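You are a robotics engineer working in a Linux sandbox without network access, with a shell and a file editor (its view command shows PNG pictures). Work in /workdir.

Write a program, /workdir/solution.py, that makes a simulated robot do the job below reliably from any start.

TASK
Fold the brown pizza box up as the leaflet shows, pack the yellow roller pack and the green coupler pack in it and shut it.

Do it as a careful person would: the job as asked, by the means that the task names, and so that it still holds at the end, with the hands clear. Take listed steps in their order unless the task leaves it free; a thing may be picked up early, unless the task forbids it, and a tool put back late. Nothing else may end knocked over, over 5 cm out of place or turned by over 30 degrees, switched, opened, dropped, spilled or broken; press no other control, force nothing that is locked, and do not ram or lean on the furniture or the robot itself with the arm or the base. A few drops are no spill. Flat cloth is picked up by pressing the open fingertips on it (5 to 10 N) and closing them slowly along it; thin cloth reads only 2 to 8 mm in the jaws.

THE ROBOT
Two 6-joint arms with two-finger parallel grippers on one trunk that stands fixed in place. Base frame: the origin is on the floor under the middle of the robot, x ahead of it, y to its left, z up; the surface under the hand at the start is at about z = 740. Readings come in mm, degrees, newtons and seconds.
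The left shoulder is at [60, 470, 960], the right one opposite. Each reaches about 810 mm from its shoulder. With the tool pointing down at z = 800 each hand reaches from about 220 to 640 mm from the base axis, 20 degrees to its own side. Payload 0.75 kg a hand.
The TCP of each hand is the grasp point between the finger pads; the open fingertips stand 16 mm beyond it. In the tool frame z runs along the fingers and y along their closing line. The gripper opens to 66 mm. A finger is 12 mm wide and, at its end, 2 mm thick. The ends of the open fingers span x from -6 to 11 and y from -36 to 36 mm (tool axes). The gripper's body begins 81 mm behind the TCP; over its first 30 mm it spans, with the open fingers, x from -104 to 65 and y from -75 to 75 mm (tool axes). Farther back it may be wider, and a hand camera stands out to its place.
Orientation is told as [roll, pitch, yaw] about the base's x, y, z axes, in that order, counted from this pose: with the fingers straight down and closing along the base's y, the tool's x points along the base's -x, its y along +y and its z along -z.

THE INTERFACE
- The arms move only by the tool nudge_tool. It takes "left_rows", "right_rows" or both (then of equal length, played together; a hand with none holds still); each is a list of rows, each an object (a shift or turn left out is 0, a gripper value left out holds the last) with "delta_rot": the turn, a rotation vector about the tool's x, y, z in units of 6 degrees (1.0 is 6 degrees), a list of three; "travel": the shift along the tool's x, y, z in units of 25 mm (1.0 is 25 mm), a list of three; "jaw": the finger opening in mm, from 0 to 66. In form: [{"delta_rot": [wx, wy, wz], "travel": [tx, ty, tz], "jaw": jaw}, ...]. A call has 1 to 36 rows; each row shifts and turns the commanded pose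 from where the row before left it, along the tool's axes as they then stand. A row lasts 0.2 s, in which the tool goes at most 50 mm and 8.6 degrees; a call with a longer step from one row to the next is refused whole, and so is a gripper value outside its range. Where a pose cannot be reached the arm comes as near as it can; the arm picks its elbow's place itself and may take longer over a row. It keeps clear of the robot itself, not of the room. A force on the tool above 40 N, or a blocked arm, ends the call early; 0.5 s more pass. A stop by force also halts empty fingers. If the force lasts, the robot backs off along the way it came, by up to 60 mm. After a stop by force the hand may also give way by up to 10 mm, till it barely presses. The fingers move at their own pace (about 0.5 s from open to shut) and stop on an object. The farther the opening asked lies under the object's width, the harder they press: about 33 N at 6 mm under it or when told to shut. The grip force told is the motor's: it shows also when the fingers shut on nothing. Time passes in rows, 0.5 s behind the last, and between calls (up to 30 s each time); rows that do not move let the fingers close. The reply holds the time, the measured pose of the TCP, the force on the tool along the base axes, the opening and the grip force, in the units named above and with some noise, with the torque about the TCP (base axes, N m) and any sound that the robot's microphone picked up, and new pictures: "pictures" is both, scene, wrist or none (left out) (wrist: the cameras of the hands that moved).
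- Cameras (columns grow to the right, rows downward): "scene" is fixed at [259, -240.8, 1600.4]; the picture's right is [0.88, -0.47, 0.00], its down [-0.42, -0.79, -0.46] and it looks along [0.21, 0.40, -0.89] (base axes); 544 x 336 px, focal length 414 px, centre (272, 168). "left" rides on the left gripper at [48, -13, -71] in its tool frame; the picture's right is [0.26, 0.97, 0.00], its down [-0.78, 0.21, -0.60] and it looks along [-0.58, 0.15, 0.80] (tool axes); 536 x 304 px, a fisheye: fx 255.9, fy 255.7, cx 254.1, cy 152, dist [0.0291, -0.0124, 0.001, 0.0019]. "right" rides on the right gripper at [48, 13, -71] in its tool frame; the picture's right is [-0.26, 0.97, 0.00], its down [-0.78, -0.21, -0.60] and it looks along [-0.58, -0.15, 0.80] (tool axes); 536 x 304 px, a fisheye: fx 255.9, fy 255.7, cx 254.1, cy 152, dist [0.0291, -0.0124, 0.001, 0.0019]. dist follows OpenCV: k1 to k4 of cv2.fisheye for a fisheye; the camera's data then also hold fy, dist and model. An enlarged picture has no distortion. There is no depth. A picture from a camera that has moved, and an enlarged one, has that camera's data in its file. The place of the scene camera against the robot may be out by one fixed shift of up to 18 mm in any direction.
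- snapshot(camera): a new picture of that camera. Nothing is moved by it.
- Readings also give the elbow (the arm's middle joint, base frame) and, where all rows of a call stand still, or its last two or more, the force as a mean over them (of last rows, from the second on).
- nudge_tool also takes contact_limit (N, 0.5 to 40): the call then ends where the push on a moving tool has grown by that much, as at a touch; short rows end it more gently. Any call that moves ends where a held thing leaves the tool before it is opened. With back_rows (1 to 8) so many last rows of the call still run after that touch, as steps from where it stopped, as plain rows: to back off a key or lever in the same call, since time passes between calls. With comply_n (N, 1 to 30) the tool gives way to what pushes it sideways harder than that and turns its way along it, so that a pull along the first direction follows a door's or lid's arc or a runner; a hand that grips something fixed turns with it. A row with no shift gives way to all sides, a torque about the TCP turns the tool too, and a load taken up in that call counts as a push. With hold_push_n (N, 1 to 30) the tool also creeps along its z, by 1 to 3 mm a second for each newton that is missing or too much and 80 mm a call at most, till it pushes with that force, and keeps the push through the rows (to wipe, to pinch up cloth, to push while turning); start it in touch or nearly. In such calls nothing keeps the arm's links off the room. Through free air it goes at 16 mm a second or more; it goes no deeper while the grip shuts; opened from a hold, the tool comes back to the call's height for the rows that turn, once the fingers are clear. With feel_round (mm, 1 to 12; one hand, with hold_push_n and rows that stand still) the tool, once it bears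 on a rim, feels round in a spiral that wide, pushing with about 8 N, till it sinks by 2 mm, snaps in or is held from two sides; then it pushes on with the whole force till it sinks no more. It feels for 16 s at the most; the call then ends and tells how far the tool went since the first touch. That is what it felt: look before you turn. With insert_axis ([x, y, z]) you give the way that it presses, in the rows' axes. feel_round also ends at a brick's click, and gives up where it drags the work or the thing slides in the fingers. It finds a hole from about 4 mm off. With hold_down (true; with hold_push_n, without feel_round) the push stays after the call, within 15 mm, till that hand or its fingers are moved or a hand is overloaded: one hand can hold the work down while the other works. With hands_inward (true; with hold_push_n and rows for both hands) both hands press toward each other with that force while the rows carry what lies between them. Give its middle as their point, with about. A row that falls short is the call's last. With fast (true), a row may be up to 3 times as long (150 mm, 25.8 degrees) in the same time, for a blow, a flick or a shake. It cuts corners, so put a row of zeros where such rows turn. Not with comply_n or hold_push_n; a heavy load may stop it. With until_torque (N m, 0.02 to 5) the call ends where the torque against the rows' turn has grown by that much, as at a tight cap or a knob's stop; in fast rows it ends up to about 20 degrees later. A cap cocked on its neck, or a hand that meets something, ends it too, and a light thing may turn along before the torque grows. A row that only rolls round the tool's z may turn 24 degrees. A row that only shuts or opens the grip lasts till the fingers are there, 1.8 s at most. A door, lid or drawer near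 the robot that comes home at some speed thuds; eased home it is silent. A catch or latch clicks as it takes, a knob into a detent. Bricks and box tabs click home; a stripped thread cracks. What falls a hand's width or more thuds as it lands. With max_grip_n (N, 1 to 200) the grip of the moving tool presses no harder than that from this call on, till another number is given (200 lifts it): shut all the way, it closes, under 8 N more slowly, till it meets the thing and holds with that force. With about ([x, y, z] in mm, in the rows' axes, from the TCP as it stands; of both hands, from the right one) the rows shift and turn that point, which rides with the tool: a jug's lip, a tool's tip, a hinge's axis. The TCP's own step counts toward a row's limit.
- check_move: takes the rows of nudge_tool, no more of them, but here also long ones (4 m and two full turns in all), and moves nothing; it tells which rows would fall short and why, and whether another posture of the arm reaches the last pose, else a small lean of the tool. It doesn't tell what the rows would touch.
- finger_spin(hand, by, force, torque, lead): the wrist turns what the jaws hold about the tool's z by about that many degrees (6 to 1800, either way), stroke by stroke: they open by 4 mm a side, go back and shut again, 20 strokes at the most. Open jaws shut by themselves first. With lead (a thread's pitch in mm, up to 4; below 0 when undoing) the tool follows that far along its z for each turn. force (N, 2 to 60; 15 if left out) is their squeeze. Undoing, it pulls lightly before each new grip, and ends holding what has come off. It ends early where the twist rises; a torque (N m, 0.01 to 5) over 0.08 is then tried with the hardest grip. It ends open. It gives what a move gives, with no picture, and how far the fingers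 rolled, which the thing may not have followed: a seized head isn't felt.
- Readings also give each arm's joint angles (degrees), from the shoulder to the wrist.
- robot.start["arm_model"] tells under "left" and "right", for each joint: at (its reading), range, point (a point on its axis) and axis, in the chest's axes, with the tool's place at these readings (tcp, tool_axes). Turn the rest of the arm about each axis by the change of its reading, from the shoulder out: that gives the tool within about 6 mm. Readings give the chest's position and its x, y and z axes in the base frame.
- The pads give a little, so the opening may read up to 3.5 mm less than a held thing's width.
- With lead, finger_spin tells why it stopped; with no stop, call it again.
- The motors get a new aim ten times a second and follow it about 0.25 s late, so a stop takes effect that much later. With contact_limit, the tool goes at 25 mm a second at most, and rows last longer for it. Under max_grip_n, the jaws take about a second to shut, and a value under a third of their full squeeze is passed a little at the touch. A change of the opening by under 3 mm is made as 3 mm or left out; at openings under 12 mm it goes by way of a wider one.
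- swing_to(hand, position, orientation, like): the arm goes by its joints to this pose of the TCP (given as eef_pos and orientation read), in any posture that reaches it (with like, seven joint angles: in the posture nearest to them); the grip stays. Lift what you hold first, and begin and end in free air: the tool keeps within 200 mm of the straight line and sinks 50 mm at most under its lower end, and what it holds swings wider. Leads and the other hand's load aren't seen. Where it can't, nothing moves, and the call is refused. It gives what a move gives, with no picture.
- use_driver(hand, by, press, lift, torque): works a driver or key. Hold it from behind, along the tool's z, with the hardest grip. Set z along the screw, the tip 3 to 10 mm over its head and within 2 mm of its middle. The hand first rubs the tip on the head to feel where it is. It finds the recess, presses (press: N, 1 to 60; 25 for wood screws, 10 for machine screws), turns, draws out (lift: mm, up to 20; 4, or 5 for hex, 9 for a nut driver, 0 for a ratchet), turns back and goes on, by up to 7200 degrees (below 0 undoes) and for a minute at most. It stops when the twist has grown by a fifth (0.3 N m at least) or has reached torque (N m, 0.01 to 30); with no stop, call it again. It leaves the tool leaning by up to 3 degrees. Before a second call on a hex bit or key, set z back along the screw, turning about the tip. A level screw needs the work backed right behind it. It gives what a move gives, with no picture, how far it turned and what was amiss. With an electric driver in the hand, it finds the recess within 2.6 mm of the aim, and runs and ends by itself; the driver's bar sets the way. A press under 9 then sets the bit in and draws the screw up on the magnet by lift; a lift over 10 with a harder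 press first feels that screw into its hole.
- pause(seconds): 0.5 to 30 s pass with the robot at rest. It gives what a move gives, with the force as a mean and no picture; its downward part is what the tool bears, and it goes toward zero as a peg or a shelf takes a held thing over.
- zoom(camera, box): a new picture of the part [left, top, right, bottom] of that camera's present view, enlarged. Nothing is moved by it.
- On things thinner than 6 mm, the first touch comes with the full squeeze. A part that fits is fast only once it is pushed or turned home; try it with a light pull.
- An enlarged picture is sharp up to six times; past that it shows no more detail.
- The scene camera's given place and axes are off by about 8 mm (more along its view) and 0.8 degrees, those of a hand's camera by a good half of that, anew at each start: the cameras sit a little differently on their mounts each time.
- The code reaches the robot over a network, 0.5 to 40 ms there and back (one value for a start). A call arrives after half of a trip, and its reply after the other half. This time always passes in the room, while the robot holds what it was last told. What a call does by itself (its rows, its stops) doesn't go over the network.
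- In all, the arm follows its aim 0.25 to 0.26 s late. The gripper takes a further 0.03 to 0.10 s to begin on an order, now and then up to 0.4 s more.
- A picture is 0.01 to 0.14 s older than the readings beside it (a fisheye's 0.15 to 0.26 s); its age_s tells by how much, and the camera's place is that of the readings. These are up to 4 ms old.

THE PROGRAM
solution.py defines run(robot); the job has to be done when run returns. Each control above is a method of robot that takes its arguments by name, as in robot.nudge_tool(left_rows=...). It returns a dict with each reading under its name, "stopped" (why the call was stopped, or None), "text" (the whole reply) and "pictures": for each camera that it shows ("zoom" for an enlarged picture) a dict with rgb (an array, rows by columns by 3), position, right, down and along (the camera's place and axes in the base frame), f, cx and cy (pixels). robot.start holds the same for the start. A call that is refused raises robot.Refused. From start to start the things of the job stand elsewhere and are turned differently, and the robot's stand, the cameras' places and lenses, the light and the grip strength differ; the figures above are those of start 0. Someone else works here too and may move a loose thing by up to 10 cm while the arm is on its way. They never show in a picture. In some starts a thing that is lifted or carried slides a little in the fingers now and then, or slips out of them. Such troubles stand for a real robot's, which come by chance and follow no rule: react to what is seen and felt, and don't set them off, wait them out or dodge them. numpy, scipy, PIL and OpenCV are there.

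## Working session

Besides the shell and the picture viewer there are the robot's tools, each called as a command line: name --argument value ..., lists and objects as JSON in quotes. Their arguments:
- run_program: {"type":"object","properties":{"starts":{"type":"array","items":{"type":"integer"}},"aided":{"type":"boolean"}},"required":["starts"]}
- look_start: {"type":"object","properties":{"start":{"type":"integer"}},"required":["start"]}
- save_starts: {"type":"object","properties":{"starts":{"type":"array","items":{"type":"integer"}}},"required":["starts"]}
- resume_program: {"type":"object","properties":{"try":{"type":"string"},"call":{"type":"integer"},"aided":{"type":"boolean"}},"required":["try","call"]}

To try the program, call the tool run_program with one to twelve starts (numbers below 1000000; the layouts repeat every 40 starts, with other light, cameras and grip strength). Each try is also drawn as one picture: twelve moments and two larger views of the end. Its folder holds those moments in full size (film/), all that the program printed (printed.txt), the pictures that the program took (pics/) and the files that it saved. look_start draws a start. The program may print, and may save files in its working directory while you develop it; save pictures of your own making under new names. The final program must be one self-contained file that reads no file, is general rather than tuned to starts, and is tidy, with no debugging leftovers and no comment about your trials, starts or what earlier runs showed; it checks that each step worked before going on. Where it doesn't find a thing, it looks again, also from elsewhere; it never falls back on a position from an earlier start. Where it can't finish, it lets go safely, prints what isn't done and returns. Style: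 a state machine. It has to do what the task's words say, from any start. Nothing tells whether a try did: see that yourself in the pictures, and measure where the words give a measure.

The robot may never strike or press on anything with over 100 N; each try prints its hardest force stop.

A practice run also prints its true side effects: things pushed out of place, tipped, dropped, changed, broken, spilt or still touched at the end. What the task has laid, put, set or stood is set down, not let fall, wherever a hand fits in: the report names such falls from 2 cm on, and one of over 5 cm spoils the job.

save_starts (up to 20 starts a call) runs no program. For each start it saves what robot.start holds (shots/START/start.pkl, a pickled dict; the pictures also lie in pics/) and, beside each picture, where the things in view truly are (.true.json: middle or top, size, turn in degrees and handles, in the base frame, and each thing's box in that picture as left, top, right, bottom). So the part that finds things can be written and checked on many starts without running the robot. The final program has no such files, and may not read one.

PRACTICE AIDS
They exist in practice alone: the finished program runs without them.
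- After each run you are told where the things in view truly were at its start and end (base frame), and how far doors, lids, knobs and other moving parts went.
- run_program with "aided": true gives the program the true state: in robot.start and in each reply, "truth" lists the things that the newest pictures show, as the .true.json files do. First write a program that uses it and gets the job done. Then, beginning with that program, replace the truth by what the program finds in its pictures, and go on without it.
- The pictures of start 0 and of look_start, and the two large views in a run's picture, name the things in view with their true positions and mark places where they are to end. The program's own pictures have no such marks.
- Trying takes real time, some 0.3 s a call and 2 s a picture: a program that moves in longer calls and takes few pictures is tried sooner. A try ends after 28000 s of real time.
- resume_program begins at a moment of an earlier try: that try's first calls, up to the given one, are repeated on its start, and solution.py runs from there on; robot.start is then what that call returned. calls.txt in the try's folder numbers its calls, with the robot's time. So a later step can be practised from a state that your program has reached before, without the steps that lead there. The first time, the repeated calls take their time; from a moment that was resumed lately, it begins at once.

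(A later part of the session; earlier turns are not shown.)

```bash
cd /workdir; cat src/c_card.py src/d_see.py
```

```text
# ---------------------------------------------------------------- the blank

CARD = 3.0
SIDE, FRONT, EAR, WING, LID, FLAP = 91.5, 81.6, 78.15, 86.9, 134.7, 288.0     # creases, from the floor's middle
TOP, INNER, INNER_EDGE = 134.6, 141.3, 193.0
WALL, EAR_LENGTH, WING_WIDTH, FLAP_LENGTH = 53.4, 60.3, 45.4, 45.6
CREASE_MOMENT = 220.0       # N mm, about what a long crease takes once it yields
SIDES = (("far", 1), ("near", -1))


def mirrored(half):
    return half + [(-x, y) for x, y in reversed(half)]


def blank():
    """name: (parent, the crease's outward direction, its distance, the outline as it lies flat)."""
    panels = {
        "floor": (None, None, 0, mirrored([(SIDE, -FRONT), (SIDE, FRONT)])),
        "front": ("floor", -Y, FRONT, mirrored([(92.7, -FRONT), (92.7, -TOP)])),
        "top": ("front", -Y, TOP, mirrored([(89.2, -TOP), (88.9, -INNER)])),
        "inner": ("top", -Y, INNER, mirrored([(88.9, -INNER), (86.1, -193), (68, -193), (66, -195.9),
                                              (34.5, -195.9), (32.5, -193)])),
        "back": ("floor", Y, FRONT, mirrored([(92.7, FRONT), (92.7, LID)])),
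        "lid": ("back", Y, LID, mirrored([(87.4, LID), (87.4, FLAP)])),
        "flap": ("lid", Y, FLAP, mirrored([(82.7, FLAP), (70.7, 333.6)])),
    }
    wall = [(SIDE, -EAR), (144.9, -EAR), (144.9, EAR), (SIDE, EAR)]
    ear = [(94.7, EAR), (142.9, EAR), (143, 118.3), (132.9, 138.5), (94.7, 138.5)]
    wing = [(WING, 141.1), (96.3, 143.3), (105.7, 149.6), (114.9, 159.8), (123.7, 173.7), (132.4, 191),
            (132.3, 264.4), (WING, 282.2)]
    for side, s in SIDES:
        panels[side + " wall"] = ("floor", s * X, SIDE, [(s * x, y) for x, y in wall])
        panels[side + " wing"] = ("lid", s * X, WING, [(s * x, y) for x, y in wing])
        for end, e in (("front", -1), ("back", 1)):
            panels[f"{side} {end} ear"] = (side + " wall", e * Y, EAR, [(s * x, e * y) for x, y in ear])
    return panels


PANELS = blank()
CREASES = list(PANELS)[1:]
OUTLINES = [np.array(panel[3], np.float32) for panel in PANELS.values()]


def rim_samples():
    """Points along the panels' outlines: the panel's number, the point and the outward direction."""
    owners, points, outward = [], [], []
    for number, outline in enumerate(OUTLINES):
        sense = np.sign(cv2.contourArea(outline, oriented=True))
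        for a, b in zip(outline, np.roll(outline, -1, axis=0)):
            length = np.linalg.norm(b - a)
            count = int((length - 2) / 6)
            for k in range(count):
                owners.append(number)
                points.append([*(a + unit(b - a) * (2 + (k + 0.5) / count * (length - 4))), 0])
                outward.append(sense * np.cross([*unit(b - a), 0], Z))
    return np.array(owners), np.array(points), np.array(outward)


def fine_outline(outline):
    """An outline with corners every 20 mm, so that it stays true in a fisheye."""
    pairs = zip(outline, np.roll(outline, -1, axis=0))
    points = np.vstack([np.linspace(a, b, int(np.linalg.norm(b - a) / 20) + 1, endpoint=False) for a, b in pairs])
    return np.c_[points, np.zeros(len(points))]


def panel_mask(outline):
    """A panel drawn at two pixels a millimetre, with the origin at pixel (400, 400)."""
    return cv2.fillPoly(np.zeros((1100, 800), np.uint8), [np.round(outline * 2 + 400).astype(np.int32)], 1) > 0


def face_samples(number):
    """Points all over a panel, its rim included."""
    grid = np.mgrid[-144:145:9, -198:340:9, 0:1].reshape(3, -1).T
    inside = PANEL_MASKS[number][grid[:, 1] * 2 + 400, grid[:, 0] * 2 + 400]
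    return np.vstack([grid[inside], RIM_POINT[RIM_OWNER == number], FINE_OUTLINES[number]])


RIM_OWNER, RIM_POINT, RIM_OUTWARD = rim_samples()
FINE_OUTLINES = [fine_outline(outline) for outline in OUTLINES]
PANEL_MASKS = [panel_mask(outline) for outline in OUTLINES]
FACES = {name: face_samples(number) for number, name in enumerate(PANELS)}
FACE_OWNER = np.repeat(list(FACES), [len(face) for face in FACES.values()])


class Box:
    """Where the blank lies and how far each crease is folded."""

    NAMES = ["x", "y", "yaw"] + CREASES

    def __init__(self, values=None):
        self.values = np.zeros(len(self.NAMES)) if values is None else np.array(values, float)
        self.place = self.values[:3]

    def __getitem__(self, name):
        return self.values[self.NAMES.index(name)]

    def placed(self, x, y, yaw):
        return Box([x, y, yaw, *self.values[3:]])

    def folded(self, angles):
        return Box([angles.get(name, value) for name, value in zip(self.NAMES, self.values)])

    def frame(self):
        return frame_at(*self.place)

    def slope(self):
        """How far the lid is turned from lying open."""
        return self["back"] + self["lid"]

    def distance(self, other):
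        """How far the floor's corners are from those of another box, at the most."""
        corners = FINE_OUTLINES[0]
        return np.linalg.norm(apply(self.frame(), corners) - apply(other.frame(), corners), axis=1).max()

    @cached_property
    def local(self):
        """For each panel, the pose in the box frame that takes its flat outline to the middle of its thickness."""
        poses = {"floor": shift(z=CARD / 2)}
        for name, angle in zip(CREASES, self.values[3:]):
            parent, outward, distance, _ = PANELS[name]
            fold = turn((outward[1], -outward[0], 0), angle)
            fold[:3, 3] = distance * (outward - fold[:3, :3] @ outward)
            poses[name] = poses[parent] @ fold
        return poses

    @cached_property
    def cloud(self):
        """Points all over the card, in the box frame."""
        return np.vstack([apply(self.local[name], face) for name, face in FACES.items()])

    @cached_property
    def skeleton(self):
        """Points along the panels' outlines, in the box frame."""
        return np.vstack([apply(pose, outline) for pose, outline in zip(self.local.values(), FINE_OUTLINES)])

    def panels(self):
        return self.frame() @ np.array(list(self.local.values()))

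    def outlines(self):
        return [apply(pose, outline) for pose, outline in zip(self.panels(), FINE_OUTLINES)]

    def rim(self, eye):
        """The rim samples on the faces that are turned toward an eye, and their outward directions."""
        poses = self.panels()
        facing = np.sign(np.einsum("ij,ij->i", eye - poses[:, :3, 3], poses[:, :3, 2]))
        local = RIM_POINT + np.outer(facing[RIM_OWNER], Z * CARD / 2)
        turns = poses[RIM_OWNER, :3, :3]
        return (np.einsum("nij,nj->ni", turns, local) + poses[RIM_OWNER, :3, 3],
                np.einsum("nij,nj->ni", turns, RIM_OUTWARD))

    def first_hit(self, eye, points):
        """How far behind each point the ray from an eye first meets another panel than the point's own."""
        length = np.linalg.norm(points - eye, axis=1)
        nearest = np.full(len(points), np.inf)
        for number, (pose, mask) in enumerate(zip(self.panels(), PANEL_MASKS)):
            start = apply(invert(pose), eye)
            rays = (points - eye) @ pose[:3, :3]
            share = (np.sign(start[2]) * CARD / 2 - start[2]) / (rays[:, 2] + 1e-9)
            cell = np.clip((start[:2] + share[:, None] * rays[:, :2]) * 2 + 400.5, 0, [799, 1099]).astype(int)
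            hit = mask[cell[:, 1], cell[:, 0]] & (share > 0) & (RIM_OWNER != number)
            nearest[hit] = np.minimum(nearest[hit], (share[hit] - 1) * length[hit])
        return nearest


# ---------------------------------------------------------------- the packs

class Pack:
    """A pack's place (x, y, yaw and the height of its underside); its frame has x along its length."""

    SIZES = {"yellow roller pack": (70.0, 46.0, 17.0), "green coupler pack": (62.0, 50.0, 16.0)}
    BERTHS = {"yellow roller pack": (-33.0, 8.0), "green coupler pack": (31.0, 8.0)}      # in the box frame

    def __init__(self, name, place):
        self.name, self.place = name, np.array(place, float)
        self.length, self.width, self.height = self.SIZES[name]

    def frame(self):
        return frame_at(*self.place)

    def corners(self):
        return apply(self.frame(), block((-0.5, 0.5), (-0.5, 0.5), (0, 1)) * self.SIZES[self.name])

    def outlines(self):
        return [self.corners()[face] for face in ([1, 3, 7, 5], [0, 1, 3, 2], [4, 5, 7, 6], [0, 1, 5, 4], [2, 3, 7, 6])]

    def lies_in(self, box):
        """Whether the pack is on the box's floor, clear of where the lid's wings and flap come down."""
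        x, y, z = apply(invert(box.frame()), self.corners()).T
        return abs(x).max() < 78 and y.min() > -60 and y.max() < 80 and z.max() < 44


# ---------------------------------------------------------------- pictures

def sample(image, pixels):
    """Bilinear samples of an image; zero outside it."""
    grid = (pixels.reshape(-1, pixels.shape[-2], 2) - 0.5).astype(np.float32)
    return cv2.remap(image, grid, None, cv2.INTER_LINEAR).reshape(pixels.shape[:-1] + image.shape[2:])


def steepest_fall(image, pixels, normals, reach, usable=None):
    """For each pixel, where along its normal the image falls most steeply, and by how much."""
    offsets = np.arange(-reach - 1, reach + 1.01, 0.5)
    line = pixels[:, None] + offsets[None, :, None] * normals[:, None]
    along = normals[:, None, ::-1] * [1, -1]
    profile = sum(sample(image, line + k * along) for k in (-1, 0, 1)) / 3
    fall = profile[:, :-2] - profile[:, 2:]
    if usable is not None:
        good = sample(usable, line) > 0.99
        fall = fall * (good[:, :-2] & good[:, 2:] & good[:, [len(offsets) // 2]])
    best = np.clip(fall.argmax(axis=1), 1, fall.shape[1] - 2)
    a, b, c = (fall[np.arange(len(best)), best + k] for k in (-1, 0, 1))
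    peak = offsets[best + 1] + 0.5 * np.clip(0.5 * (a - c) / np.minimum(a - 2 * b + c, -1e-6), -1, 1)
    return pixels + peak[:, None] * normals, np.where((a > 0) & (c > 0), b, 0)


class View:
    """A picture, the pose of its camera (right, down, along) and how far that pose is trusted."""

    def __init__(self, picture, blind=None, doubt=(1.0, 0.2)):
        self.rgb = picture["rgb"].astype(np.float32)
        self.lens = {key: picture[key] for key in ("f", "fy", "cx", "cy", "dist") if key in picture}
        self.told = shift(*picture["position"])
        self.told[:3, :3] = Rotation.from_matrix(np.c_[picture["right"], picture["down"], picture["along"]]).as_matrix()
        self.pose = self.told
        self.doubt = np.repeat(doubt, 3)
        self.brightness = cv2.GaussianBlur(self.rgb.max(axis=2), (0, 0), 0.7)
        self.warmth = cv2.GaussianBlur(self.rgb[..., 0] - self.rgb[..., 2], (0, 0), 0.7)
        self.usable = np.ones_like(self.warmth) if blind is None else 1 - blind.astype(np.float32)
        self.evidence = self.rim_usable = self.contrast = self.grey = None

    def project(self, points, pose=None):
        x, y, z = np.moveaxis(apply(invert(self.pose if pose is None else pose), points), -1, 0)
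        lens = self.lens
        if "dist" in lens:
            radius = np.hypot(x, y) + 1e-9
            angle = np.minimum(np.arctan2(radius, z), 1.5)
            scale = angle * (1 + sum(k * angle ** (2 * n + 2) for n, k in enumerate(lens["dist"]))) / radius
        else:
            scale = 1 / np.maximum(z, 1.0)
        return np.stack([lens["cx"] + lens["f"] * scale * x, lens["cy"] + lens.get("fy", lens["f"]) * scale * y], -1)

    def rays(self, stride):
        """The directions in which the middles of square patches of an undistorted picture look."""
        v, u = (np.indices(np.array(self.warmth.shape) // stride) + 0.5) * stride
        lens = self.lens
        return unit(np.dstack([u - lens["cx"], v - lens["cy"], np.full(u.shape, lens["f"])]) @ self.pose[:3, :3].T)

    def normals(self, points, along, outward, pose=None):
        """The pixels of points on an edge, and the edge's outward normals there."""
        pixels = self.project(points, pose)
        normals = unit(self.project(points + 0.1 * along, pose) - pixels)[:, ::-1] * [1, -1]
        sense = np.sum(normals * (self.project(points + 0.1 * outward, pose) - pixels), axis=1, keepdims=True)
        return pixels, normals * np.sign(sense)

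    def draw(self, outlines, pose=None):
        mask = np.zeros(self.warmth.shape, np.uint8)
        corners = np.round(np.clip(self.project(np.vstack(outlines), pose) - 0.5, -2000, 2000) * 16).astype(np.int32)
        for polygon in np.split(corners, np.cumsum([len(outline) for outline in outlines])[:-1]):
            cv2.fillPoly(mask, [polygon], 1, shift=4)
        return mask

    def classify(self, card=None):
        """Rate each pixel from 1 (brown card) to -1 (table); dark grey things, as the arms, rate 0."""
        colour = self.warmth / (self.brightness + 8)
        lit = (self.usable > 0) & (self.brightness > 0.35 * np.percentile(self.brightness, 90))
        near = np.ones_like(lit) if card is None else cv2.dilate(card, np.ones((61, 61), np.uint8)) > 0
        if (lit & near).sum() < 2000:
            near = np.ones_like(lit)
        values = colour[lit & near]
        low, high = np.percentile(values, [8, 92])
        for _ in range(4):
            split = (low + high) / 2
            low, high = np.median(values[values <= split]), np.median(values[values >= split])
        high = max(high, low + 0.2)
        rating = np.clip((colour - (low + high) / 2) / (0.3 * (high - low)), -1, 1)
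        table = np.percentile(self.brightness[lit & near & (rating < 0)], 70)
        trust = np.clip((self.brightness / table - np.where(rating > 0, 0.12, 0.55)) / 0.15, 0, 1)
        coloured = self.rgb[..., 1] > 1.15 * self.rgb[..., 0] + 25
        self.evidence = (rating * trust * self.usable * ~coloured).astype(np.float32)
        dark = ((rating < 0) & (self.brightness < 0.4 * table)).astype(np.uint8)
        robot = cv2.dilate(cv2.morphologyEx(dark, cv2.MORPH_OPEN, np.ones((5, 5), np.uint8)), np.ones((7, 7), np.uint8))
        self.rim_usable = self.usable * (1 - robot)
        self.contrast = (high - low) * table
        self.grey = np.median(self.rgb[lit & near & (rating < -0.5)], axis=0)

    def pick_out(self, name, grey):
        """Rate each pixel from 1 (a pack's colour) to -1, given the table's colour; glare and deep shade rate 0."""
        rgb = cv2.GaussianBlur(self.rgb, (0, 0), 0.8)
        colour = rgb / (grey + np.clip((rgb[..., 1:2] - 235) / 20, 0, 1) * (grey.mean() - grey))
        red, green, blue = np.moveaxis(colour / (colour.max(axis=2, keepdims=True) + 0.02), 2, 0)
        if name.startswith("yellow"):
            rating = np.minimum((2 * green - red - blue - 0.24) / 0.06, (red - 0.85 * green) / 0.05)
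        else:
            rating = (green - np.maximum(red, blue) - 0.11) / 0.06
        plain = (rgb.min(axis=2) > 185) & (rgb[..., 1] > 248) | (colour.max(axis=2) < 0.2)
        self.evidence = np.float32(np.clip(rating, np.where(plain, 0, -1), 1) * self.usable)

    def overlap(self, outlines, pose=None):
        return float(self.evidence.ravel() @ self.draw(outlines, pose).ravel())

    def find_rim(self, box, pose, reach):
        """Match the box's visible rim samples with edges: their numbers, the edge pixels, normals and weights."""
        eye = pose[:3, 3]
        points, outward = box.rim(eye)
        along = np.cross(outward, box.panels()[RIM_OWNER, :3, 2])
        away = unit(np.cross(along, points - eye))
        steep = np.sum(away * outward, axis=1)
        behind = box.first_hit(eye, points + 3.5 * away * np.sign(steep)[:, None])
        clear = (box.first_hit(eye, points) > -2) & (behind > 12) & (abs(steep) > 0.15)
        numbers = np.flatnonzero(clear)
        if not len(numbers):
            return numbers, np.zeros((0, 2)), np.zeros((0, 2)), np.zeros(0)
        pixels, normals = self.normals(points[numbers], along[numbers], outward[numbers], pose)
        edges, fall = steepest_fall(self.warmth, pixels, normals, reach, self.rim_usable)
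        found = fall > 0.08 * self.contrast
        weights = np.where(np.isinf(behind[numbers]), 1.0, 0.5)
        return numbers[found], edges[found], normals[found], weights[found]


def descend(score, spreads, rounds=3):
    """Maximise a score from zero by searching each value in turn, over ever finer grids."""
    values, active = np.zeros(len(spreads)), np.flatnonzero(spreads)
    for fineness in 0.5 ** np.arange(rounds):
        for k in active:
            trials = [values + np.eye(len(values))[k] * step * spreads[k] * fineness
                      for step in (0, -0.4, 0.4, -0.8, 0.8, -1.2, 1.2, -1.8, 1.8, -2.4, 2.4)]
            values = max(trials, key=score)
    return values


def refine(box, spreads, views, start, reaches):
    """Fit the box and small twists of the cameras to the edges in the views.

    The unknowns are the box's values and six for each view; spreads and the views' doubts are their priors.
    Returns the unknowns, their information matrix and the share of the rim samples that fit.
    """
    prior = np.concatenate([spreads] + [view.doubt for view in views])
    active, count = np.flatnonzero(prior), len(spreads)

    def state(x):
        poses = [view.pose @ twist(x[count + 6 * k:count + 6 * k + 6]) for k, view in enumerate(views)]
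        return Box(box.values + x[:count]), poses

    def misses(x, matches):
        moved, poses = state(x)
        return np.concatenate([np.sum((view.project(moved.rim(pose[:3, 3])[0][numbers], pose) - edges) * normals, 1)
                               for view, pose, (numbers, edges, normals, _) in zip(views, poses, matches)])

    x = start.copy()
    for reach in reaches:
        moved, poses = state(x)
        matches = [view.find_rim(moved, pose, reach) for view, pose in zip(views, poses)]
        weights = np.concatenate([match[3] for match in matches])
        miss = misses(x, matches)
        slopes = np.array([(misses(x + np.eye(len(x))[k] * 0.01, matches) - miss) / 0.01 for k in active]).T
        step = np.zeros(len(active))
        for _ in range(4):
            trust = weights / (1 + ((miss + slopes @ step) / (reach / 4)) ** 2) / 0.7 ** 2
            information = (slopes.T * trust) @ slopes + np.diag(prior[active] ** -2.0)
            step = -np.linalg.solve(information, (slopes.T * trust) @ miss + x[active] / prior[active] ** 2)
        x[active] += step
    return x, information, int(np.sum(abs(miss + slopes @ step) < 0.8))


def locate_camera(view, box, search):
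    """The pose of a view's camera against the flat blank, its information matrix and the edges that fit."""
    outlines = box.outlines()
    view.classify(view.draw(outlines))

    def score(turns):
        return view.overlap(outlines, view.pose @ twist(np.r_[0, 0, 0, turns]))

    span = np.linspace(-search, search, 11)
    coarse = max((np.array([a, b, 0.0]) for a in span for b in span), key=score)
    turns = coarse + descend(lambda v: score(coarse + v), search * np.array([0.12, 0.12, 0.2]))
    fixed = np.zeros(len(box.values))
    x, information, fitting = refine(box, fixed, [view], np.r_[fixed, 0, 0, 0, turns], (14, 11, 8, 6, 4, 2.5, 2))
    return view.pose @ twist(x[-6:]), information, fitting


def finger_edges(gap):
    """The outlines of the fingers' ends as a hand camera sees them: points, directions along and outward."""
    rows = []
    for s in (-1, 1):
        y = s * (gap / 2 + 0.6)
        far, near = np.array([-0.333, s * 0.086, -1]), np.array([0.22, s * 0.377, -1])
        rows += [([TIP_X - TIP_HALF, y, TIP_Z] + d * far, far, (-1, -s, 0)) for d in np.arange(2, 40, 3)]
        rows += [([TIP_X + TIP_HALF, y, TIP_Z] + d * near, near, (1, 0.2 * s, 0.3)) for d in np.arange(2, 26, 2)]
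        rows += [((TIP_X + x, y, TIP_Z), X, (0, -s, 0.3)) for x in np.linspace(-4, 4, 6)]
    return [np.array(column, float) for column in zip(*rows)]


def match_fingers(view, brightness, told, gap):
    """Find the open fingers in a hand camera that is told to sit at a pose in the tool frame.

    Returns the camera's twist from there, and a function that gives the misses in pixels for any twist.
    """
    points, along, outward = finger_edges(gap)
    dark = -cv2.GaussianBlur(np.minimum(brightness, 110), (0, 0), 1.5)
    _, normals = view.normals(points, along, outward, told)
    shifts = np.mgrid[-16:16.1:1.5, -16:16.1:1.5, -20:20.1:2.5].reshape(3, -1).T
    pixels = view.project(points - shifts[:, None], told)
    score = (sample(dark, pixels - 3 * normals) - sample(dark, pixels + 3 * normals)).sum(axis=1)
    mount = np.r_[shifts[score.argmax()] @ told[:3, :3], 0, 0, 0]
    for reach in (5, 3, 2):
        pixels, normals = view.normals(points, along, outward, told @ twist(mount))
        edges, fall = steepest_fall(-brightness, pixels, normals, reach)

        def misses(v):
            return np.sum((view.project(points, told @ twist(v)) - edges) * normals, axis=1)[fall > 6]

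        mount = least_squares(lambda v: np.r_[misses(v) / 0.3, v[:3] / 8, v[3:] / 0.4], mount, loss="cauchy").x
    return mount, misses


def hidden_by_fingers(brightness):
    """The pixels of a hand camera that are dark in every picture: the fingers and the lens's rim."""
    dark = (brightness < 0.5 * np.median(brightness[:80])).astype(np.uint8)
    dark = cv2.morphologyEx(dark, cv2.MORPH_CLOSE, np.ones((25, 25), np.uint8))
    return cv2.dilate(dark, np.ones((7, 7), np.uint8)) > 0


def find_shape(views, shapes, middle, height, reach, cell, size):
    """The best of some shapes, each a list of outlines around a middle, over all shifts up to some size.

    Returns its number, its shift and a score, for which a view that shows the shape whole gives up to 1.
    """
    span = np.arange(-reach - size * cell / 2, reach + size * cell / 2 + 1, cell)
    plane = np.stack([*np.meshgrid(middle[0] + span, middle[1] + span), np.full((len(span),) * 2, height)], axis=-1)
    seen, best = [sample(view.evidence, view.project(plane)) for view in views], (-np.inf,)
    for number, outlines in enumerate(shapes):
        scores = 0
        for view, evidence in zip(views, seen):
            eye, shape = view.pose[:3, 3], np.zeros((size, size), np.uint8)
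            for outline in outlines:
                shadow = eye + (outline - eye) * (height - eye[2]) / (outline[:, 2:] - eye[2])
                cv2.fillPoly(shape, [np.round((shadow[:, :2] - middle) / cell + size / 2).astype(np.int32)], 1)
            template = np.float32(3.0 * shape - 2.0 * cv2.dilate(shape, np.ones((9, 9), np.uint8)))
            scores = scores + cv2.matchTemplate(evidence, template, cv2.TM_CCORR) / max(1.0, abs(template).sum())
        _, score, _, cells = cv2.minMaxLoc(scores)
        best = max(best, (score, number, cells))
    return best[1], cell * np.array(best[2]) - reach, best[0]


def find_box(views, box, reach, turns):
    """The box's place in some views, from its shape, and the score for it."""
    for view in views:
        view.classify(view.draw(box.outlines()) if reach < 200 else None)
    yaws = box["yaw"] + np.arange(-turns, turns + 0.1, 2)
    shapes = [box.placed(*box.place[:2], yaw).outlines() for yaw in yaws]
    number, moved, score = find_shape(views, shapes, box.place[:2], TABLE + CARD, reach, 5.0, 170)
    return box.placed(*box.place[:2] + moved, yaws[number]), score


def find_pack(views, name, middle, reach):
    """A pack's place in some views that have it picked out, and the score for it."""
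    packs = [Pack(name, (*middle, yaw, TABLE + 6)) for yaw in range(-90, 90, 10)]
    number, moved, score = find_shape(views, [pack.outlines() for pack in packs], middle, TABLE + 20, reach, 2.0, 70)
    return Pack(name, packs[number].place + (*moved, 0, 0)), score
```

```bash
cd /workdir; cat src/e_sight.py src/g_room.py src/h_plan.py
```

```text
# ---------------------------------------------------------------- cameras and calibration

LEDGE, LEDGE_TOP = 183.0, 93.0      # the front and the height of the robot's platform, which overhangs the table


def hidden(eye, rays, spheres):
    """Which rays from an eye meet one of some spheres, each a row of its middle and its radius."""
    middles = spheres[:, :3] - eye
    return (rays @ middles.T > np.sqrt(np.maximum(1.0, np.sum(middles ** 2, axis=1) - spheres[:, 3] ** 2))).any(axis=-1)


class Sight:
    """The three cameras, and their calibration together with the arms on the flat blank."""

    WORK = np.mgrid[240:561:40, -120:481:40, TABLE + 20:TABLE + 21].reshape(3, -1).T

    def __init__(self, link, arms):
        self.link, self.arms = link, arms
        self.lenses = {name: View(picture) for name, picture in link.state["pictures"].items()}
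        self.fixes = dict.fromkeys(self.lenses, np.eye(4))      # corrections for the cameras, the hands at rest
        self.greys = {}                                         # the table's colour in each camera
        for arm in arms:
            arm.rest = self.rest_pose(arm)

    def rest_pose(self, arm):
        """A pose beside the work in which the hand's camera sees it, and the arm hides little from the scene camera."""
        eye, middle, best = self.lenses["scene"].told[:3, 3], np.array([380.0, 170.0, TABLE]), (np.inf,)
        for swing, reach, height, roll in product(range(-30, 81, 10), (200, 260, 320), (400, 450), (0, 180)):
            wrist = apply(shift(*arm.shoulder[:2], TABLE + height) @ turn(Z, -arm.side * swing), reach * X)
            along = unit(middle - wrist)
            right = unit(np.cross(along, Z))
            camera = np.eye(4)
            camera[:3, :3] = np.c_[right, np.cross(along, right), along]
            attitude = (camera @ turn(Z, roll) @ turn(X, -13) @ invert(arm.camera))[:3, :3]
            pose = shift(*wrist + HAND * attitude[:, 2])
            pose[:3, :3] = attitude
            strain = arm.strain(pose[None])
            if np.isfinite(strain) and pose[2, 3] > TABLE + 270 and 230 < pose[0, 3] < 430:
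                joints = [frame[:3, 3] for frame in arm.chain(arm.inverse(pose))]
                links = np.vstack([np.linspace((*a, 50), (*b, 50), 12) for a, b in zip(joints[1:], joints[2:])])
                share = hidden(eye, unit(self.WORK - eye), links).mean()
                inward = max(0.0, 420 + arm.side * (pose[1, 3] - middle[1]))
                best = min(best, (100 * share + strain / 3 + inward / 15 + np.linalg.norm(wrist - middle) / 60, pose.tolist()))
        return np.array(best[1])

    def correction(self, name):
        """The motion that takes a camera's told pose to its true one."""
        for arm in self.arms:
            if arm.name == name:
                return self.fixes[name] @ arm.eye(arm.pose()) @ invert(arm.reading() @ arm.camera)
        return self.fixes[name]

    def placed(self, view, name):
        """An undistorted view with its true pose, and without the pixels that the robot may hide."""
        view.pose = self.correction(name) @ view.told
        eye, rays = view.pose[:3, 3], view.rays(4)
        covered = eye[0] + rays[..., 0] * (eye[2] - TABLE - LEDGE_TOP) / np.maximum(-rays[..., 2], 0.01) < LEDGE + 3
        for arm in self.arms:
            if arm.name == name:
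                covered |= sample(np.float32(arm.blind), self.lenses[name].project(eye + 100 * rays, view.pose)) > 0
            else:
                covered |= hidden(eye, rays, arm.limbs())
        view.usable = cv2.resize(np.float32(~covered), view.warmth.shape[::-1], interpolation=cv2.INTER_NEAREST)
        return view

    def overview(self):
        return self.placed(View(self.link.call("snapshot", camera="scene")["pictures"]["scene"]), "scene")

    def close_up(self, name, points, margin=15):
        """An enlarged picture that holds these points, from the scene camera or from a hand at rest."""
        lens = self.lenses[name]
        told = {arm.name: arm.reading() @ arm.camera for arm in self.arms}.get(name, lens.told)
        pixels = lens.project(points, self.correction(name) @ told)
        size = np.array(lens.warmth.shape[::-1], float)
        low, high = np.clip([pixels.min(axis=0) - margin, pixels.max(axis=0) + margin], 0, size)
        span = size * np.clip(((high - low) / size).max(), 1 / 6, 1 if name == "scene" else 0.75)
        corner = np.clip((low + high - span) / 2, 0, size - span)
        reply = self.link.call("zoom", camera=name, box=[*corner.tolist(), *(corner + span).tolist()])
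        return self.placed(View(reply["pictures"]["zoom"], doubt=(0.3, 0.02) if name == "scene" else (0.6, 0.1)), name)

    def from_hand(self, arm):
        view = View(self.link.call("snapshot", camera=arm.name)["pictures"][arm.name], arm.blind, doubt=(1.2, 0.3))
        view.pose = arm.eye(arm.pose())
        return view

    def viewpoints(self, arm, box, count):
        """Tool poses over the blank that show much of its rim and differ as much as can be in the joints."""
        lens = self.lenses[arm.name]
        height, width = lens.warmth.shape
        rim = box.rim(apply(box.frame(), 500 * Z))[0]
        rim = rim[np.isinf(box.first_hit(apply(box.frame(), 5000 * Z), rim + 5 * box.rim(Z)[1]))]
        random, found = np.random.default_rng(0), []
        for _ in range(2500):
            point = apply(box.frame(), random.uniform((-110, -270, 60), (50, 280, 130)))
            toward = np.arctan2(*(arm.shoulder - point)[1::-1]) / RAD
            pose = tool_at(point, leaning(toward + random.uniform(-70, 70), random.uniform(0, 35), random.uniform(0, 360)))
            q = arm.inverse(pose)
            if not (32 < q[2] < 145 and 25 < q[4] < 115 and abs(q[5]) < 135 and q[1] < 66 and point[0] > 255):
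                continue
            x, _, z = apply(pose, hand_points(OPEN)).T
            if (x - 0.3 * (z - TABLE)).max() > rim[:, 0].max() - 30 or ((x < 215) & (z < TABLE + 130)).any():
                continue
            u, v = lens.project(rim, arm.eye(pose)).T
            near = np.linalg.norm(rim - point, axis=1) < 300
            seen = near & (u > 30) & (u < width - 30) & (v > 15) & (v < 0.55 * height + 0.35 * abs(u - width / 2))
            found.append((seen.sum(), q))
        if len(found) < 3 * count:
            raise Failure(f"the {arm.name} hand cannot get a view of the blank")
        found.sort(key=lambda item: -item[0])
        pool = np.array([q for _, q in found[:max(3 * count, len(found) // 3)]])
        scaled, chosen = pool / [12, 12, 20, 15, 15, 50], [0]
        while len(chosen) < count:
            chosen.append(np.linalg.norm(scaled[:, None] - scaled[chosen], axis=2).min(axis=1).argmax())
        first = arm.raised(pool[0], 190)
        return [arm.forward(q) for q in [first, *sorted(pool[chosen], key=lambda q: q[5])]]

    @staticmethod
    def lookouts(arm):
        """Tool poses from which a hand sees the table's near edge, its middle and its far side."""
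        y = {"left": 300, "right": -150}[arm.name]
        return [shift(x, y, TABLE + 220) @ turn(Y, pitch) @ DOWN for x, pitch in ((280, 15), (330, -5), (390, -28))]

    def survey(self, arm, box, count=10):
        """Pictures of the blank from a hand, each with the joint readings."""
        shots = []
        for pose in self.viewpoints(arm, box, count) + self.lookouts(arm):
            arm.go(pose, 60)
            shots.append((arm.joints() - arm.offset, self.from_hand(arm)))
        arm.go(arm.rest, 130)
        arm.anchor(arm.rest)
        return shots

    def fit_arms(self, box, sightings, fingers):
        """Fit joint offsets, camera mounts and the blank's place to the cameras' poses over the blank."""
        def misses(x):
            frame = box.placed(*x[24:]).frame()
            parts = [(x[24:] - start[24:]) / [40, 40, 4]]
            for arm, (offset, mount) in zip(self.arms, x[:24].reshape(2, 2, 6)):
                parts += [offset / 2.0, mount / np.repeat([7.0, 0.6], 3), fingers[arm.name](mount) / 2.0]
                seat = arm.camera @ twist(mount)
                parts += [weight @ untwist(invert(frame @ camera) @ arm.forward(q + offset) @ seat)
                          for q, camera, weight in sightings[arm.name]]
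            return np.concatenate(parts)

        start = np.r_[np.ravel([(arm.offset, arm.mount) for arm in self.arms]), box.values[:3]]
        x = least_squares(misses, start, loss="cauchy", f_scale=2.5, max_nfev=25).x
        for arm, (offset, mount) in zip(self.arms, x[:24].reshape(2, 2, 6)):
            arm.aim, arm.offset, arm.mount = arm.aim + offset - arm.offset, offset, mount
        return box.placed(*x[24:])

    def calibrate(self, box, shots):
        """Calibrate the arms from their surveys; returns the blank's place and how many pictures agree."""
        fingers, sightings = {}, {arm.name: [] for arm in self.arms}
        for arm in self.arms:
            views = [view for _, view in shots[arm.name]]
            brightness = np.percentile([view.brightness for view in views], 75, axis=0).astype(np.float32)
            arm.blind = hidden_by_fingers(brightness)
            arm.mount, fingers[arm.name] = match_fingers(views[0], brightness, arm.camera, arm.gap())
        for thorough in (False, True):
            for arm in self.arms:
                kept = sightings[arm.name] = []
                for q, view in shots[arm.name]:
                    view.usable = 1 - arm.blind.astype(np.float32)
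                    view.pose, view.doubt = arm.eye(arm.forward(q + arm.offset)), np.repeat([20.0, 5.0], 3)
                    search = 2 if thorough else 6 if len(kept) > 1 else 16
                    camera, information, fitting = locate_camera(view, box, search)
                    if fitting >= 35:
                        spread = np.linalg.inv(information) * 4 + np.diag(np.repeat([1.0, 0.25], 3) ** 2)
                        kept.append((q, invert(box.frame()) @ camera, np.linalg.cholesky(np.linalg.inv(spread)).T))
                        if not thorough and len(kept) in (1, 2, 4):
                            box = self.fit_arms(box, sightings, fingers)
                box = self.fit_arms(box, sightings, fingers)
        for arm in self.arms:
            for q, view in shots[arm.name]:
                view.pose = arm.eye(arm.forward(q + arm.offset))
        self.errors = {arm.name: np.array([weight @ untwist(invert(box.frame() @ camera) @ arm.eye(arm.forward(q + arm.offset)))
                                           for q, camera, weight in sightings[arm.name]]) for arm in self.arms}
        return box, min(int(np.sum(np.linalg.norm(e.reshape(-1, 6), axis=1) < 5)) for e in self.errors.values())

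    def align(self, name, box):
        """Correct a camera's pose so that it sees the flat blank where the hands do; returns the edges that fit."""
        for search in (4.0 if name == "scene" else 1.5, 0.3):
            view = self.close_up(name, np.vstack(box.outlines()), margin=8 + 6 * search)
            view.doubt = np.repeat([20.0, 1.0] if name == "scene" else [2.0, 0.6], 3)
            camera, _, fitting = locate_camera(view, box, search)
            self.fixes[name], self.greys[name] = camera @ invert(view.pose) @ self.fixes[name], view.grey
        return fitting


def track(guesses, spreads, views):
    """The box that fits the views best, within spreads (by name) of one of some guesses, and the edges that fit."""
    spreads = np.array([spreads.get(name, 0.0) for name in Box.NAMES])

    def score(box, change):
        outlines = Box(box.values + change).outlines()
        return sum(view.overlap(outlines) for view in views) - 12 * np.sum((change / np.maximum(spreads, 1e-9)) ** 2)

    for view in views:
        view.classify(view.draw(guesses[0].outlines()))
    fits = [(box, descend(lambda change: score(box, change), spreads)) for box in guesses]
    box, change = max(fits, key=lambda fit: score(*fit))
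    x, information, fitting = refine(box, spreads, views, np.r_[change, np.zeros(6 * len(views))], (7, 5, 3, 2))
    track.doubts = dict(zip(np.array(Box.NAMES)[spreads > 0], np.sqrt(np.diag(np.linalg.inv(information)))))
    return Box(box.values + x[:len(spreads)]), fitting


def fit_pack(pack, views):
    """The pack that covers its colour best in some views, near a given one, and the least share that it covers."""
    def shapes(change):
        return Pack(pack.name, pack.place + change).outlines()

    fits = []
    for height in TABLE + np.array([0, 4, 9, 14, 20, 26]):
        rays = [pack.frame()[:3, 3] - view.pose[:3, 3] for view in views]
        start = (height - pack.place[3]) * np.insert(np.mean([ray / ray[2] for ray in rays], axis=0), 2, 0)
        change = start + descend(lambda v: sum(view.overlap(shapes(start + v)) for view in views), np.array([2.5, 2.5, 3, 0]))
        fits.append((sum(view.overlap(shapes(change)) for view in views), change.tolist()))
    change = np.array(max(fits)[1])
    share = min(view.overlap(shapes(change)) / max(1.0, np.sum(view.draw(shapes(change)) * view.usable)) for view in views)
    return Pack(pack.name, pack.place + change), share


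# ---------------------------------------------------------------- the room

def carried(frames, points):
    """Points of the box frame in each of many frames."""
    return np.asarray(points) @ frames[:, :3, :3].swapaxes(1, 2) + frames[:, None, :3, 3]


class Room:
    """Where the table is and how high things stand on it, on a grid, as the hands' cameras saw it."""

    CELL = 5.0
    GRID = np.moveaxis(np.mgrid[140:860:CELL, -600:760:CELL], 0, -1)
    LEAFLET_WIDTH, LEAFLET_TOP, LEAFLET_LEAN = 420.0, 275.0, 24.0

    def __init__(self, box, views):
        x, y = np.moveaxis(self.GRID, -1, 0)
        card = np.zeros(x.shape, np.uint8)
        for outline in box.outlines():
            cv2.fillPoly(card, [np.round((outline[:, 1::-1] - self.GRID[0, 0, ::-1]) / self.CELL).astype(np.int32)], 1)
        bare = self.grown(card, 10) == 0
        colour = self.mosaic(views, bare & (self.grown(card, 60) > 0))
        red, green, blue = np.moveaxis(colour / colour.max(axis=-1, keepdims=True), -1, 0)
        warmth, purple = red - blue, (red + blue) / 2 - green
        things = cv2.morphologyEx(np.uint8(bare & (np.hypot(warmth, purple) > 0.2)), cv2.MORPH_OPEN, np.ones((3, 3)))
        clear = bare & (self.grown(things, 10) == 0)
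        floor = np.ma.masked_array((warmth > 0.05) | (colour.max(axis=-1) < 0.4), ~clear)
        near = x[:36, 0][floor[:36, 80:210].mean(axis=1).filled(0) > 0.5].max(initial=LEDGE)
        left = y[0, 200:][floor[28:60, 200:].mean(axis=0).filled(0) > 0.5].min(initial=y.max())
        self.table = (x > near + 10) & (y < left - 10)
        cloth = np.float32(things * self.table * (purple > 0.12) * 60)
        solid = np.float32(np.maximum(things * self.table * (purple <= 0.12) * 28, self.leaflet(colour.min(axis=-1), clear)))
        self.heights = {margin: self.grown(np.maximum(solid, cloth), margin) for margin in (5, 20)}
        self.heights[0] = np.maximum(solid, -self.grown(-self.grown(cloth, 10), 25))
        self.debug = colour, warmth, floor, near, left

    def grown(self, grid, margin):
        size = 2 * round(margin / self.CELL) + 1
        return cv2.dilate(grid, cv2.getStructuringElement(cv2.MORPH_ELLIPSE, (size, size)))

    def mosaic(self, views, grey):
        """The table's plane in the median colours of all views, each balanced so that some cells are a grey of 1."""
        plane, layers = np.dstack([self.GRID, np.full(grey.shape, TABLE)]), []
        for view in views:
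            pixels, local = view.project(plane), unit(apply(invert(view.pose), plane))
            seen = (sample(view.usable, pixels) > 0.99) & (local[..., 2] > 0.3)
            if (seen & grey).sum() > 200:
                colour = sample(view.rgb, pixels) + 2
                layers.append(np.ma.masked_array(colour / np.median(colour[seen & grey], axis=0), np.dstack([~seen] * 3)))
        return np.ma.median(np.ma.stack(layers), axis=0).filled(1.0).astype(np.float32)

    def leaflet(self, whiteness, clear):
        """The heights of the leaflet, which leans back from the best line between grey table and white paper."""
        rise = np.clip((np.roll(whiteness, -2, axis=0) - np.roll(whiteness, 2, axis=0)) / 0.25, -0.5, 1)
        rise = np.float32(rise * np.roll(clear, 2, axis=0) * np.roll(clear, -2, axis=0) * (np.roll(whiteness, -2, axis=0) > 1))
        feet, along = np.mgrid[420:800:2.5, -400:600:self.CELL]
        best = (0.25,)
        for slant in np.arange(-24, 24.1, 1):
            points = np.dstack([feet - along * sin(slant), along * cos(slant)])
            line = sample(rise, ((points - self.GRID[0, 0]) / self.CELL + 0.5)[..., ::-1])
            score = cv2.blur(line, (int(self.LEAFLET_WIDTH / self.CELL), 3), borderType=cv2.BORDER_CONSTANT)
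            at = np.unravel_index(score.argmax(), score.shape)
            best = max(best, (score[at], slant, *points[at]))
        self.found = best
        if len(best) == 1:
            return 0
        behind, aside = np.moveaxis((self.GRID - best[2:]) @ turn(Z, best[1])[:2, :2], -1, 0)
        heights = np.minimum(8 + behind * cos(self.LEAFLET_LEAN) / sin(self.LEAFLET_LEAN), self.LEAFLET_TOP)
        return heights * (behind > 0) * (abs(aside) < self.LEAFLET_WIDTH / 2 + 20)

    def at(self, grid, points):
        cells = np.clip((points[..., :2] - self.GRID[0, 0]) / self.CELL + 0.5, 0, np.array(grid.shape) - 1).astype(int)
        return grid[cells[..., 0], cells[..., 1]]

    def hits(self, points, margin):
        """How many of each set of points come within a margin of something."""
        x, z = points[..., 0], points[..., 2] - TABLE
        ledge = (x < LEDGE + margin) & (z > 10) & (z < LEDGE_TOP + margin)
        return (ledge | (np.maximum(z, 1) < self.at(self.heights[margin], points))).sum(axis=-1)

    def crowding(self, points):
        """A cost for each set of points, for coming near something."""
        costs = 12.0 * (self.hits(points, 20) > 0)
        for margin, cost in ((5, 37.0), (0, np.inf)):
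            near = np.flatnonzero(costs)
            costs[near[self.hits(points[near], margin) > 0]] = cost
        return costs


# ---------------------------------------------------------------- planning

def frames_of(places):
    x, y, yaw = np.reshape(places, (-1, 3)).T
    frames = np.tile(shift(z=TABLE), (len(x), 1, 1))
    frames[:, :2] = np.moveaxis([[cos(yaw), -sin(yaw), 0 * x, x], [sin(yaw), cos(yaw), 0 * x, y]], -1, 0)
    return frames


class Planner:
    """Chooses where the box is to lie for a step, which hand works and how, and how the other hand holds the box."""

    COARSE = block(np.arange(270, 501, 12), np.arange(0, 271, 18), np.arange(-36, 37, 9))
    FINE = block(np.arange(270, 501, 6), np.arange(-27, 271, 9), np.arange(-45, 46, 4.5))

    def __init__(self, arms, room):
        self.arms, self.room = arms, room

    def other(self, arm):
        return self.arms[arm is self.arms[0]]

    def rate_move(self, arm, move, frames):
        """The cost of a move for an arm, with the box in each of some frames."""
        costs = arm.strain(frames[:, None] @ move.poses) + move.cost
        able = np.flatnonzero(np.isfinite(costs))
        if len(able):
            costs += move.crowding
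        if len(able) and np.isfinite(move.crowding):
            costs[able] += self.room.crowding(carried(frames[able], move.points[move.points[:, 2] < 280]))
            if len(move.footing):
                costs[~self.room.at(self.room.table, carried(frames, move.footing)).all(axis=1)] = np.inf
        return np.max([costs] + [self.rate_move(arm, later, frames) for later in move.later], axis=0)

    def rate(self, arm, moves, frames):
        return np.array([self.rate_move(arm, move, frames) for move in moves]).reshape(len(moves), len(frames)).T

    @staticmethod
    def pairing(work, hold, side):
        """The cost of a move and a hold together; side is 1 if the left hand works."""
        pose, gap, _ = hold.keys[-1]
        wrists = work.poses[:, :3, 3] - HAND * work.poses[:, :3, 2]
        crossing = (side * (wrists - apply(pose, -HAND * Z))[:, 1]).min()
        if crossing < 20:
            return np.inf
        points = apply(invert(pose), np.vstack([work.points] + [
            shape.cloud[np.isin(FACE_OWNER, work.touches)][::3] for _, _, shape in work.checks[2:]]))
        apart = min(from_body(points).min(), from_fingers(points, gap).min())
        lever = abs(np.cross(work.pushes[0] - hold.spot, work.pushes[1])[2]) if work.pushes else 0.0
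        return max(0, 35 - apart) + max(0, 120 - crossing) / 8 + lever / 8 if apart > 12 and lever < 125 else np.inf

    def places(self, box, grid):
        """Where the box may be taken in a straight line, cheapest first, and the cost of taking it there."""
        def hits(places):
            return self.room.hits(carried(frames_of(places), outline), 0)

        outline = box.folded({name: max(0, box[name]) for name in CREASES}).skeleton[::2]
        places = grid[self.room.at(self.room.table, carried(frames_of(grid), FINE_OUTLINES[0][::3])).all(axis=1)]
        places = np.vstack([part[hits(part) == 0] for part in np.array_split(places, 20)])
        for share in (0.25, 0.5, 0.75):
            places = places[hits(box.place + share * (places - box.place)) <= hits([box.place]) + 1]
        costs = (10 + np.linalg.norm((places - box.place) * (1, 1, 3), axis=1) / 20 + abs(places[:, 2]) / 12
                 + np.minimum(self.room.crowding(carried(frames_of(places), box.skeleton[::2])), 50) / 2)
        order = np.argsort(costs)
        return np.vstack([box.place, places[order]]), np.r_[abs(box["yaw"]) / 12, costs[order]]

    def plan(self, box, works, holds, patience=0.0, arms=None):
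        """The best place (None for the present one), arm, move and hold; patience favours the present place."""
        best, pairs = (np.inf,), {}
        for grid in (self.COARSE, self.FINE):
            places, detours = self.places(box, grid)
            detours[1:] += patience
            for chunk, arm in product(np.split(np.arange(len(places)), range(1, len(places), 200)), arms or self.arms):
                if len(chunk) and detours[chunk[0]] < best[0]:
                    best = self.improve(best, arm, works, holds, places[chunk], detours[chunk], pairs)
            if best[0] < 65:
                break
        note("plan", box, best)
        if not np.isfinite(best[0]):
            raise Failure("the hands cannot reach it")
        return (None if np.allclose(best[1], box.place) else best[1], *best[2:])

    def improve(self, best, arm, works, holds, places, detours, pairs):
        """The better of a plan and the best one for an arm at some places."""
        frames = frames_of(places)
        work_costs = self.rate(arm, works, frames) + detours[:, None]
        hopeful = work_costs.min(axis=1) < best[0]
        if not hopeful.any():
            return best
        hold_costs = self.rate(self.other(arm), holds, frames[hopeful]) if holds else np.zeros((hopeful.sum(), 1))
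        totals = work_costs[hopeful, :, None] + hold_costs[:, None, :]
        bounds = totals.min(axis=0)
        for w, h in zip(*np.unravel_index(np.argsort(bounds, axis=None), bounds.shape)):
            if bounds[w, h] >= best[0]:
                break
            if (arm, w, h) not in pairs:
                pairs[arm, w, h] = self.pairing(works[w], holds[h], -arm.side) if holds else 0.0
            if bounds[w, h] + pairs[arm, w, h] < best[0]:
                place = places[hopeful][totals[:, w, h].argmin()]
                best = (bounds[w, h] + pairs[arm, w, h], place, arm, works[w], holds[h] if holds else None)
        return best

    def shifting(self, box, place):
        """How to take the box to a place, or part of the way: the arm, its grip or prop, and the places on the way."""
        moves = [move for side, _ in SIDES if box[side + " wall"] > 65 for move in Carry.wall(box, side)]
        for candidates, share in product((moves, Prop.on_floor(box)), (1, 0.7, 0.45)):
            places = box.place + np.outer(np.linspace(0, share, 4), place - box.place)
            frames = frames_of(places)
            costs = np.array([self.rate(arm, candidates, frames).max(axis=0) for arm in self.arms])
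            if candidates is not moves:
                heading = frames[0, :3, :3].T @ unit((frames[-1] - frames[0])[:3, 3])
                costs += [np.linalg.norm(prop.spot) / 30 + 6 * abs(heading @ prop.poses[1, :3, 1]) for prop in candidates]
            if np.isfinite(costs).any():
                a, k = np.unravel_index(costs.argmin(), costs.shape)
                return self.arms[a], candidates[k], places
        raise Failure("the box cannot be taken to where the hands reach it")

    def fetching(self, box, pack):
        """The arm that takes a pack best, and the ways to set it down that go with its possible grips."""
        picks = [Fetch.pick(box, pack, *choice) for choice in product((0, -12, 12, -24, 24, -34, 34), (-1, 1))]
        costs, arm = min(((self.rate(arm, picks, frames_of([box.place]))[0], arm) for arm in self.arms),
                         key=lambda item: item[0].min())
        puts = []
        for pick, cost in zip(picks, costs):
            for put in Fetch.puts(box, pack, *pick.choice):
                put.cost += cost
                puts.append(put)
        return arm, puts

    def clearance(self, arm, box, path, gap):
        """How near a hand comes to the box, the other arm and the room along a path of joint angles."""
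        other, limbs = self.other(arm), self.other(arm).limbs()[:30]
        things = np.vstack([apply(box.frame(), box.cloud[box.cloud[:, 2] > 6]), apply(other.goal(), hand_points(other.jaw))])
        least = np.inf
        for pose in map(arm.forward, path):
            points, hand = apply(invert(pose), things), apply(pose, hand_points(gap))
            least = min(least, from_body(points).min(), from_fingers(points, gap).min(),
                        from_body(apply(invert(pose), limbs[:, :3])).min() - 35)
            if self.room.hits(hand[hand[:, 2] > TABLE + 32], 5) or hand[:, 2].min() < TABLE + 5:
                least = min(least, 0.0)
        return least

    def route(self, arm, box, pose, gap):
        """The lowest way for a hand to a pose that keeps clear of everything."""
        end, rest = arm.inverse(pose), arm.inverse(arm.rest)
        if not np.isfinite(end).all():
            raise Failure(f"the {arm.name} hand cannot reach far enough")
        widest, tried = max(gap, arm.jaw), []
        wanted = min(25.0, self.clearance(arm, box, [arm.aim, end], widest) - 2)
        for stops, height in product(([end], [rest, end]), (100, 160, 230, 300)):
            path = [q for a, b in zip([arm.aim, *stops], stops) for q in arm.route(a, b, height)]
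            if np.isfinite(path).all():
                tried.append((self.clearance(arm, box, path, widest), path))
                if tried[-1][0] >= wanted:
                    break
        if not tried:
            raise Failure(f"the {arm.name} hand finds no way")
        note("route", arm, wanted, tried)
        return max(tried, key=lambda item: item[0])[1]
```

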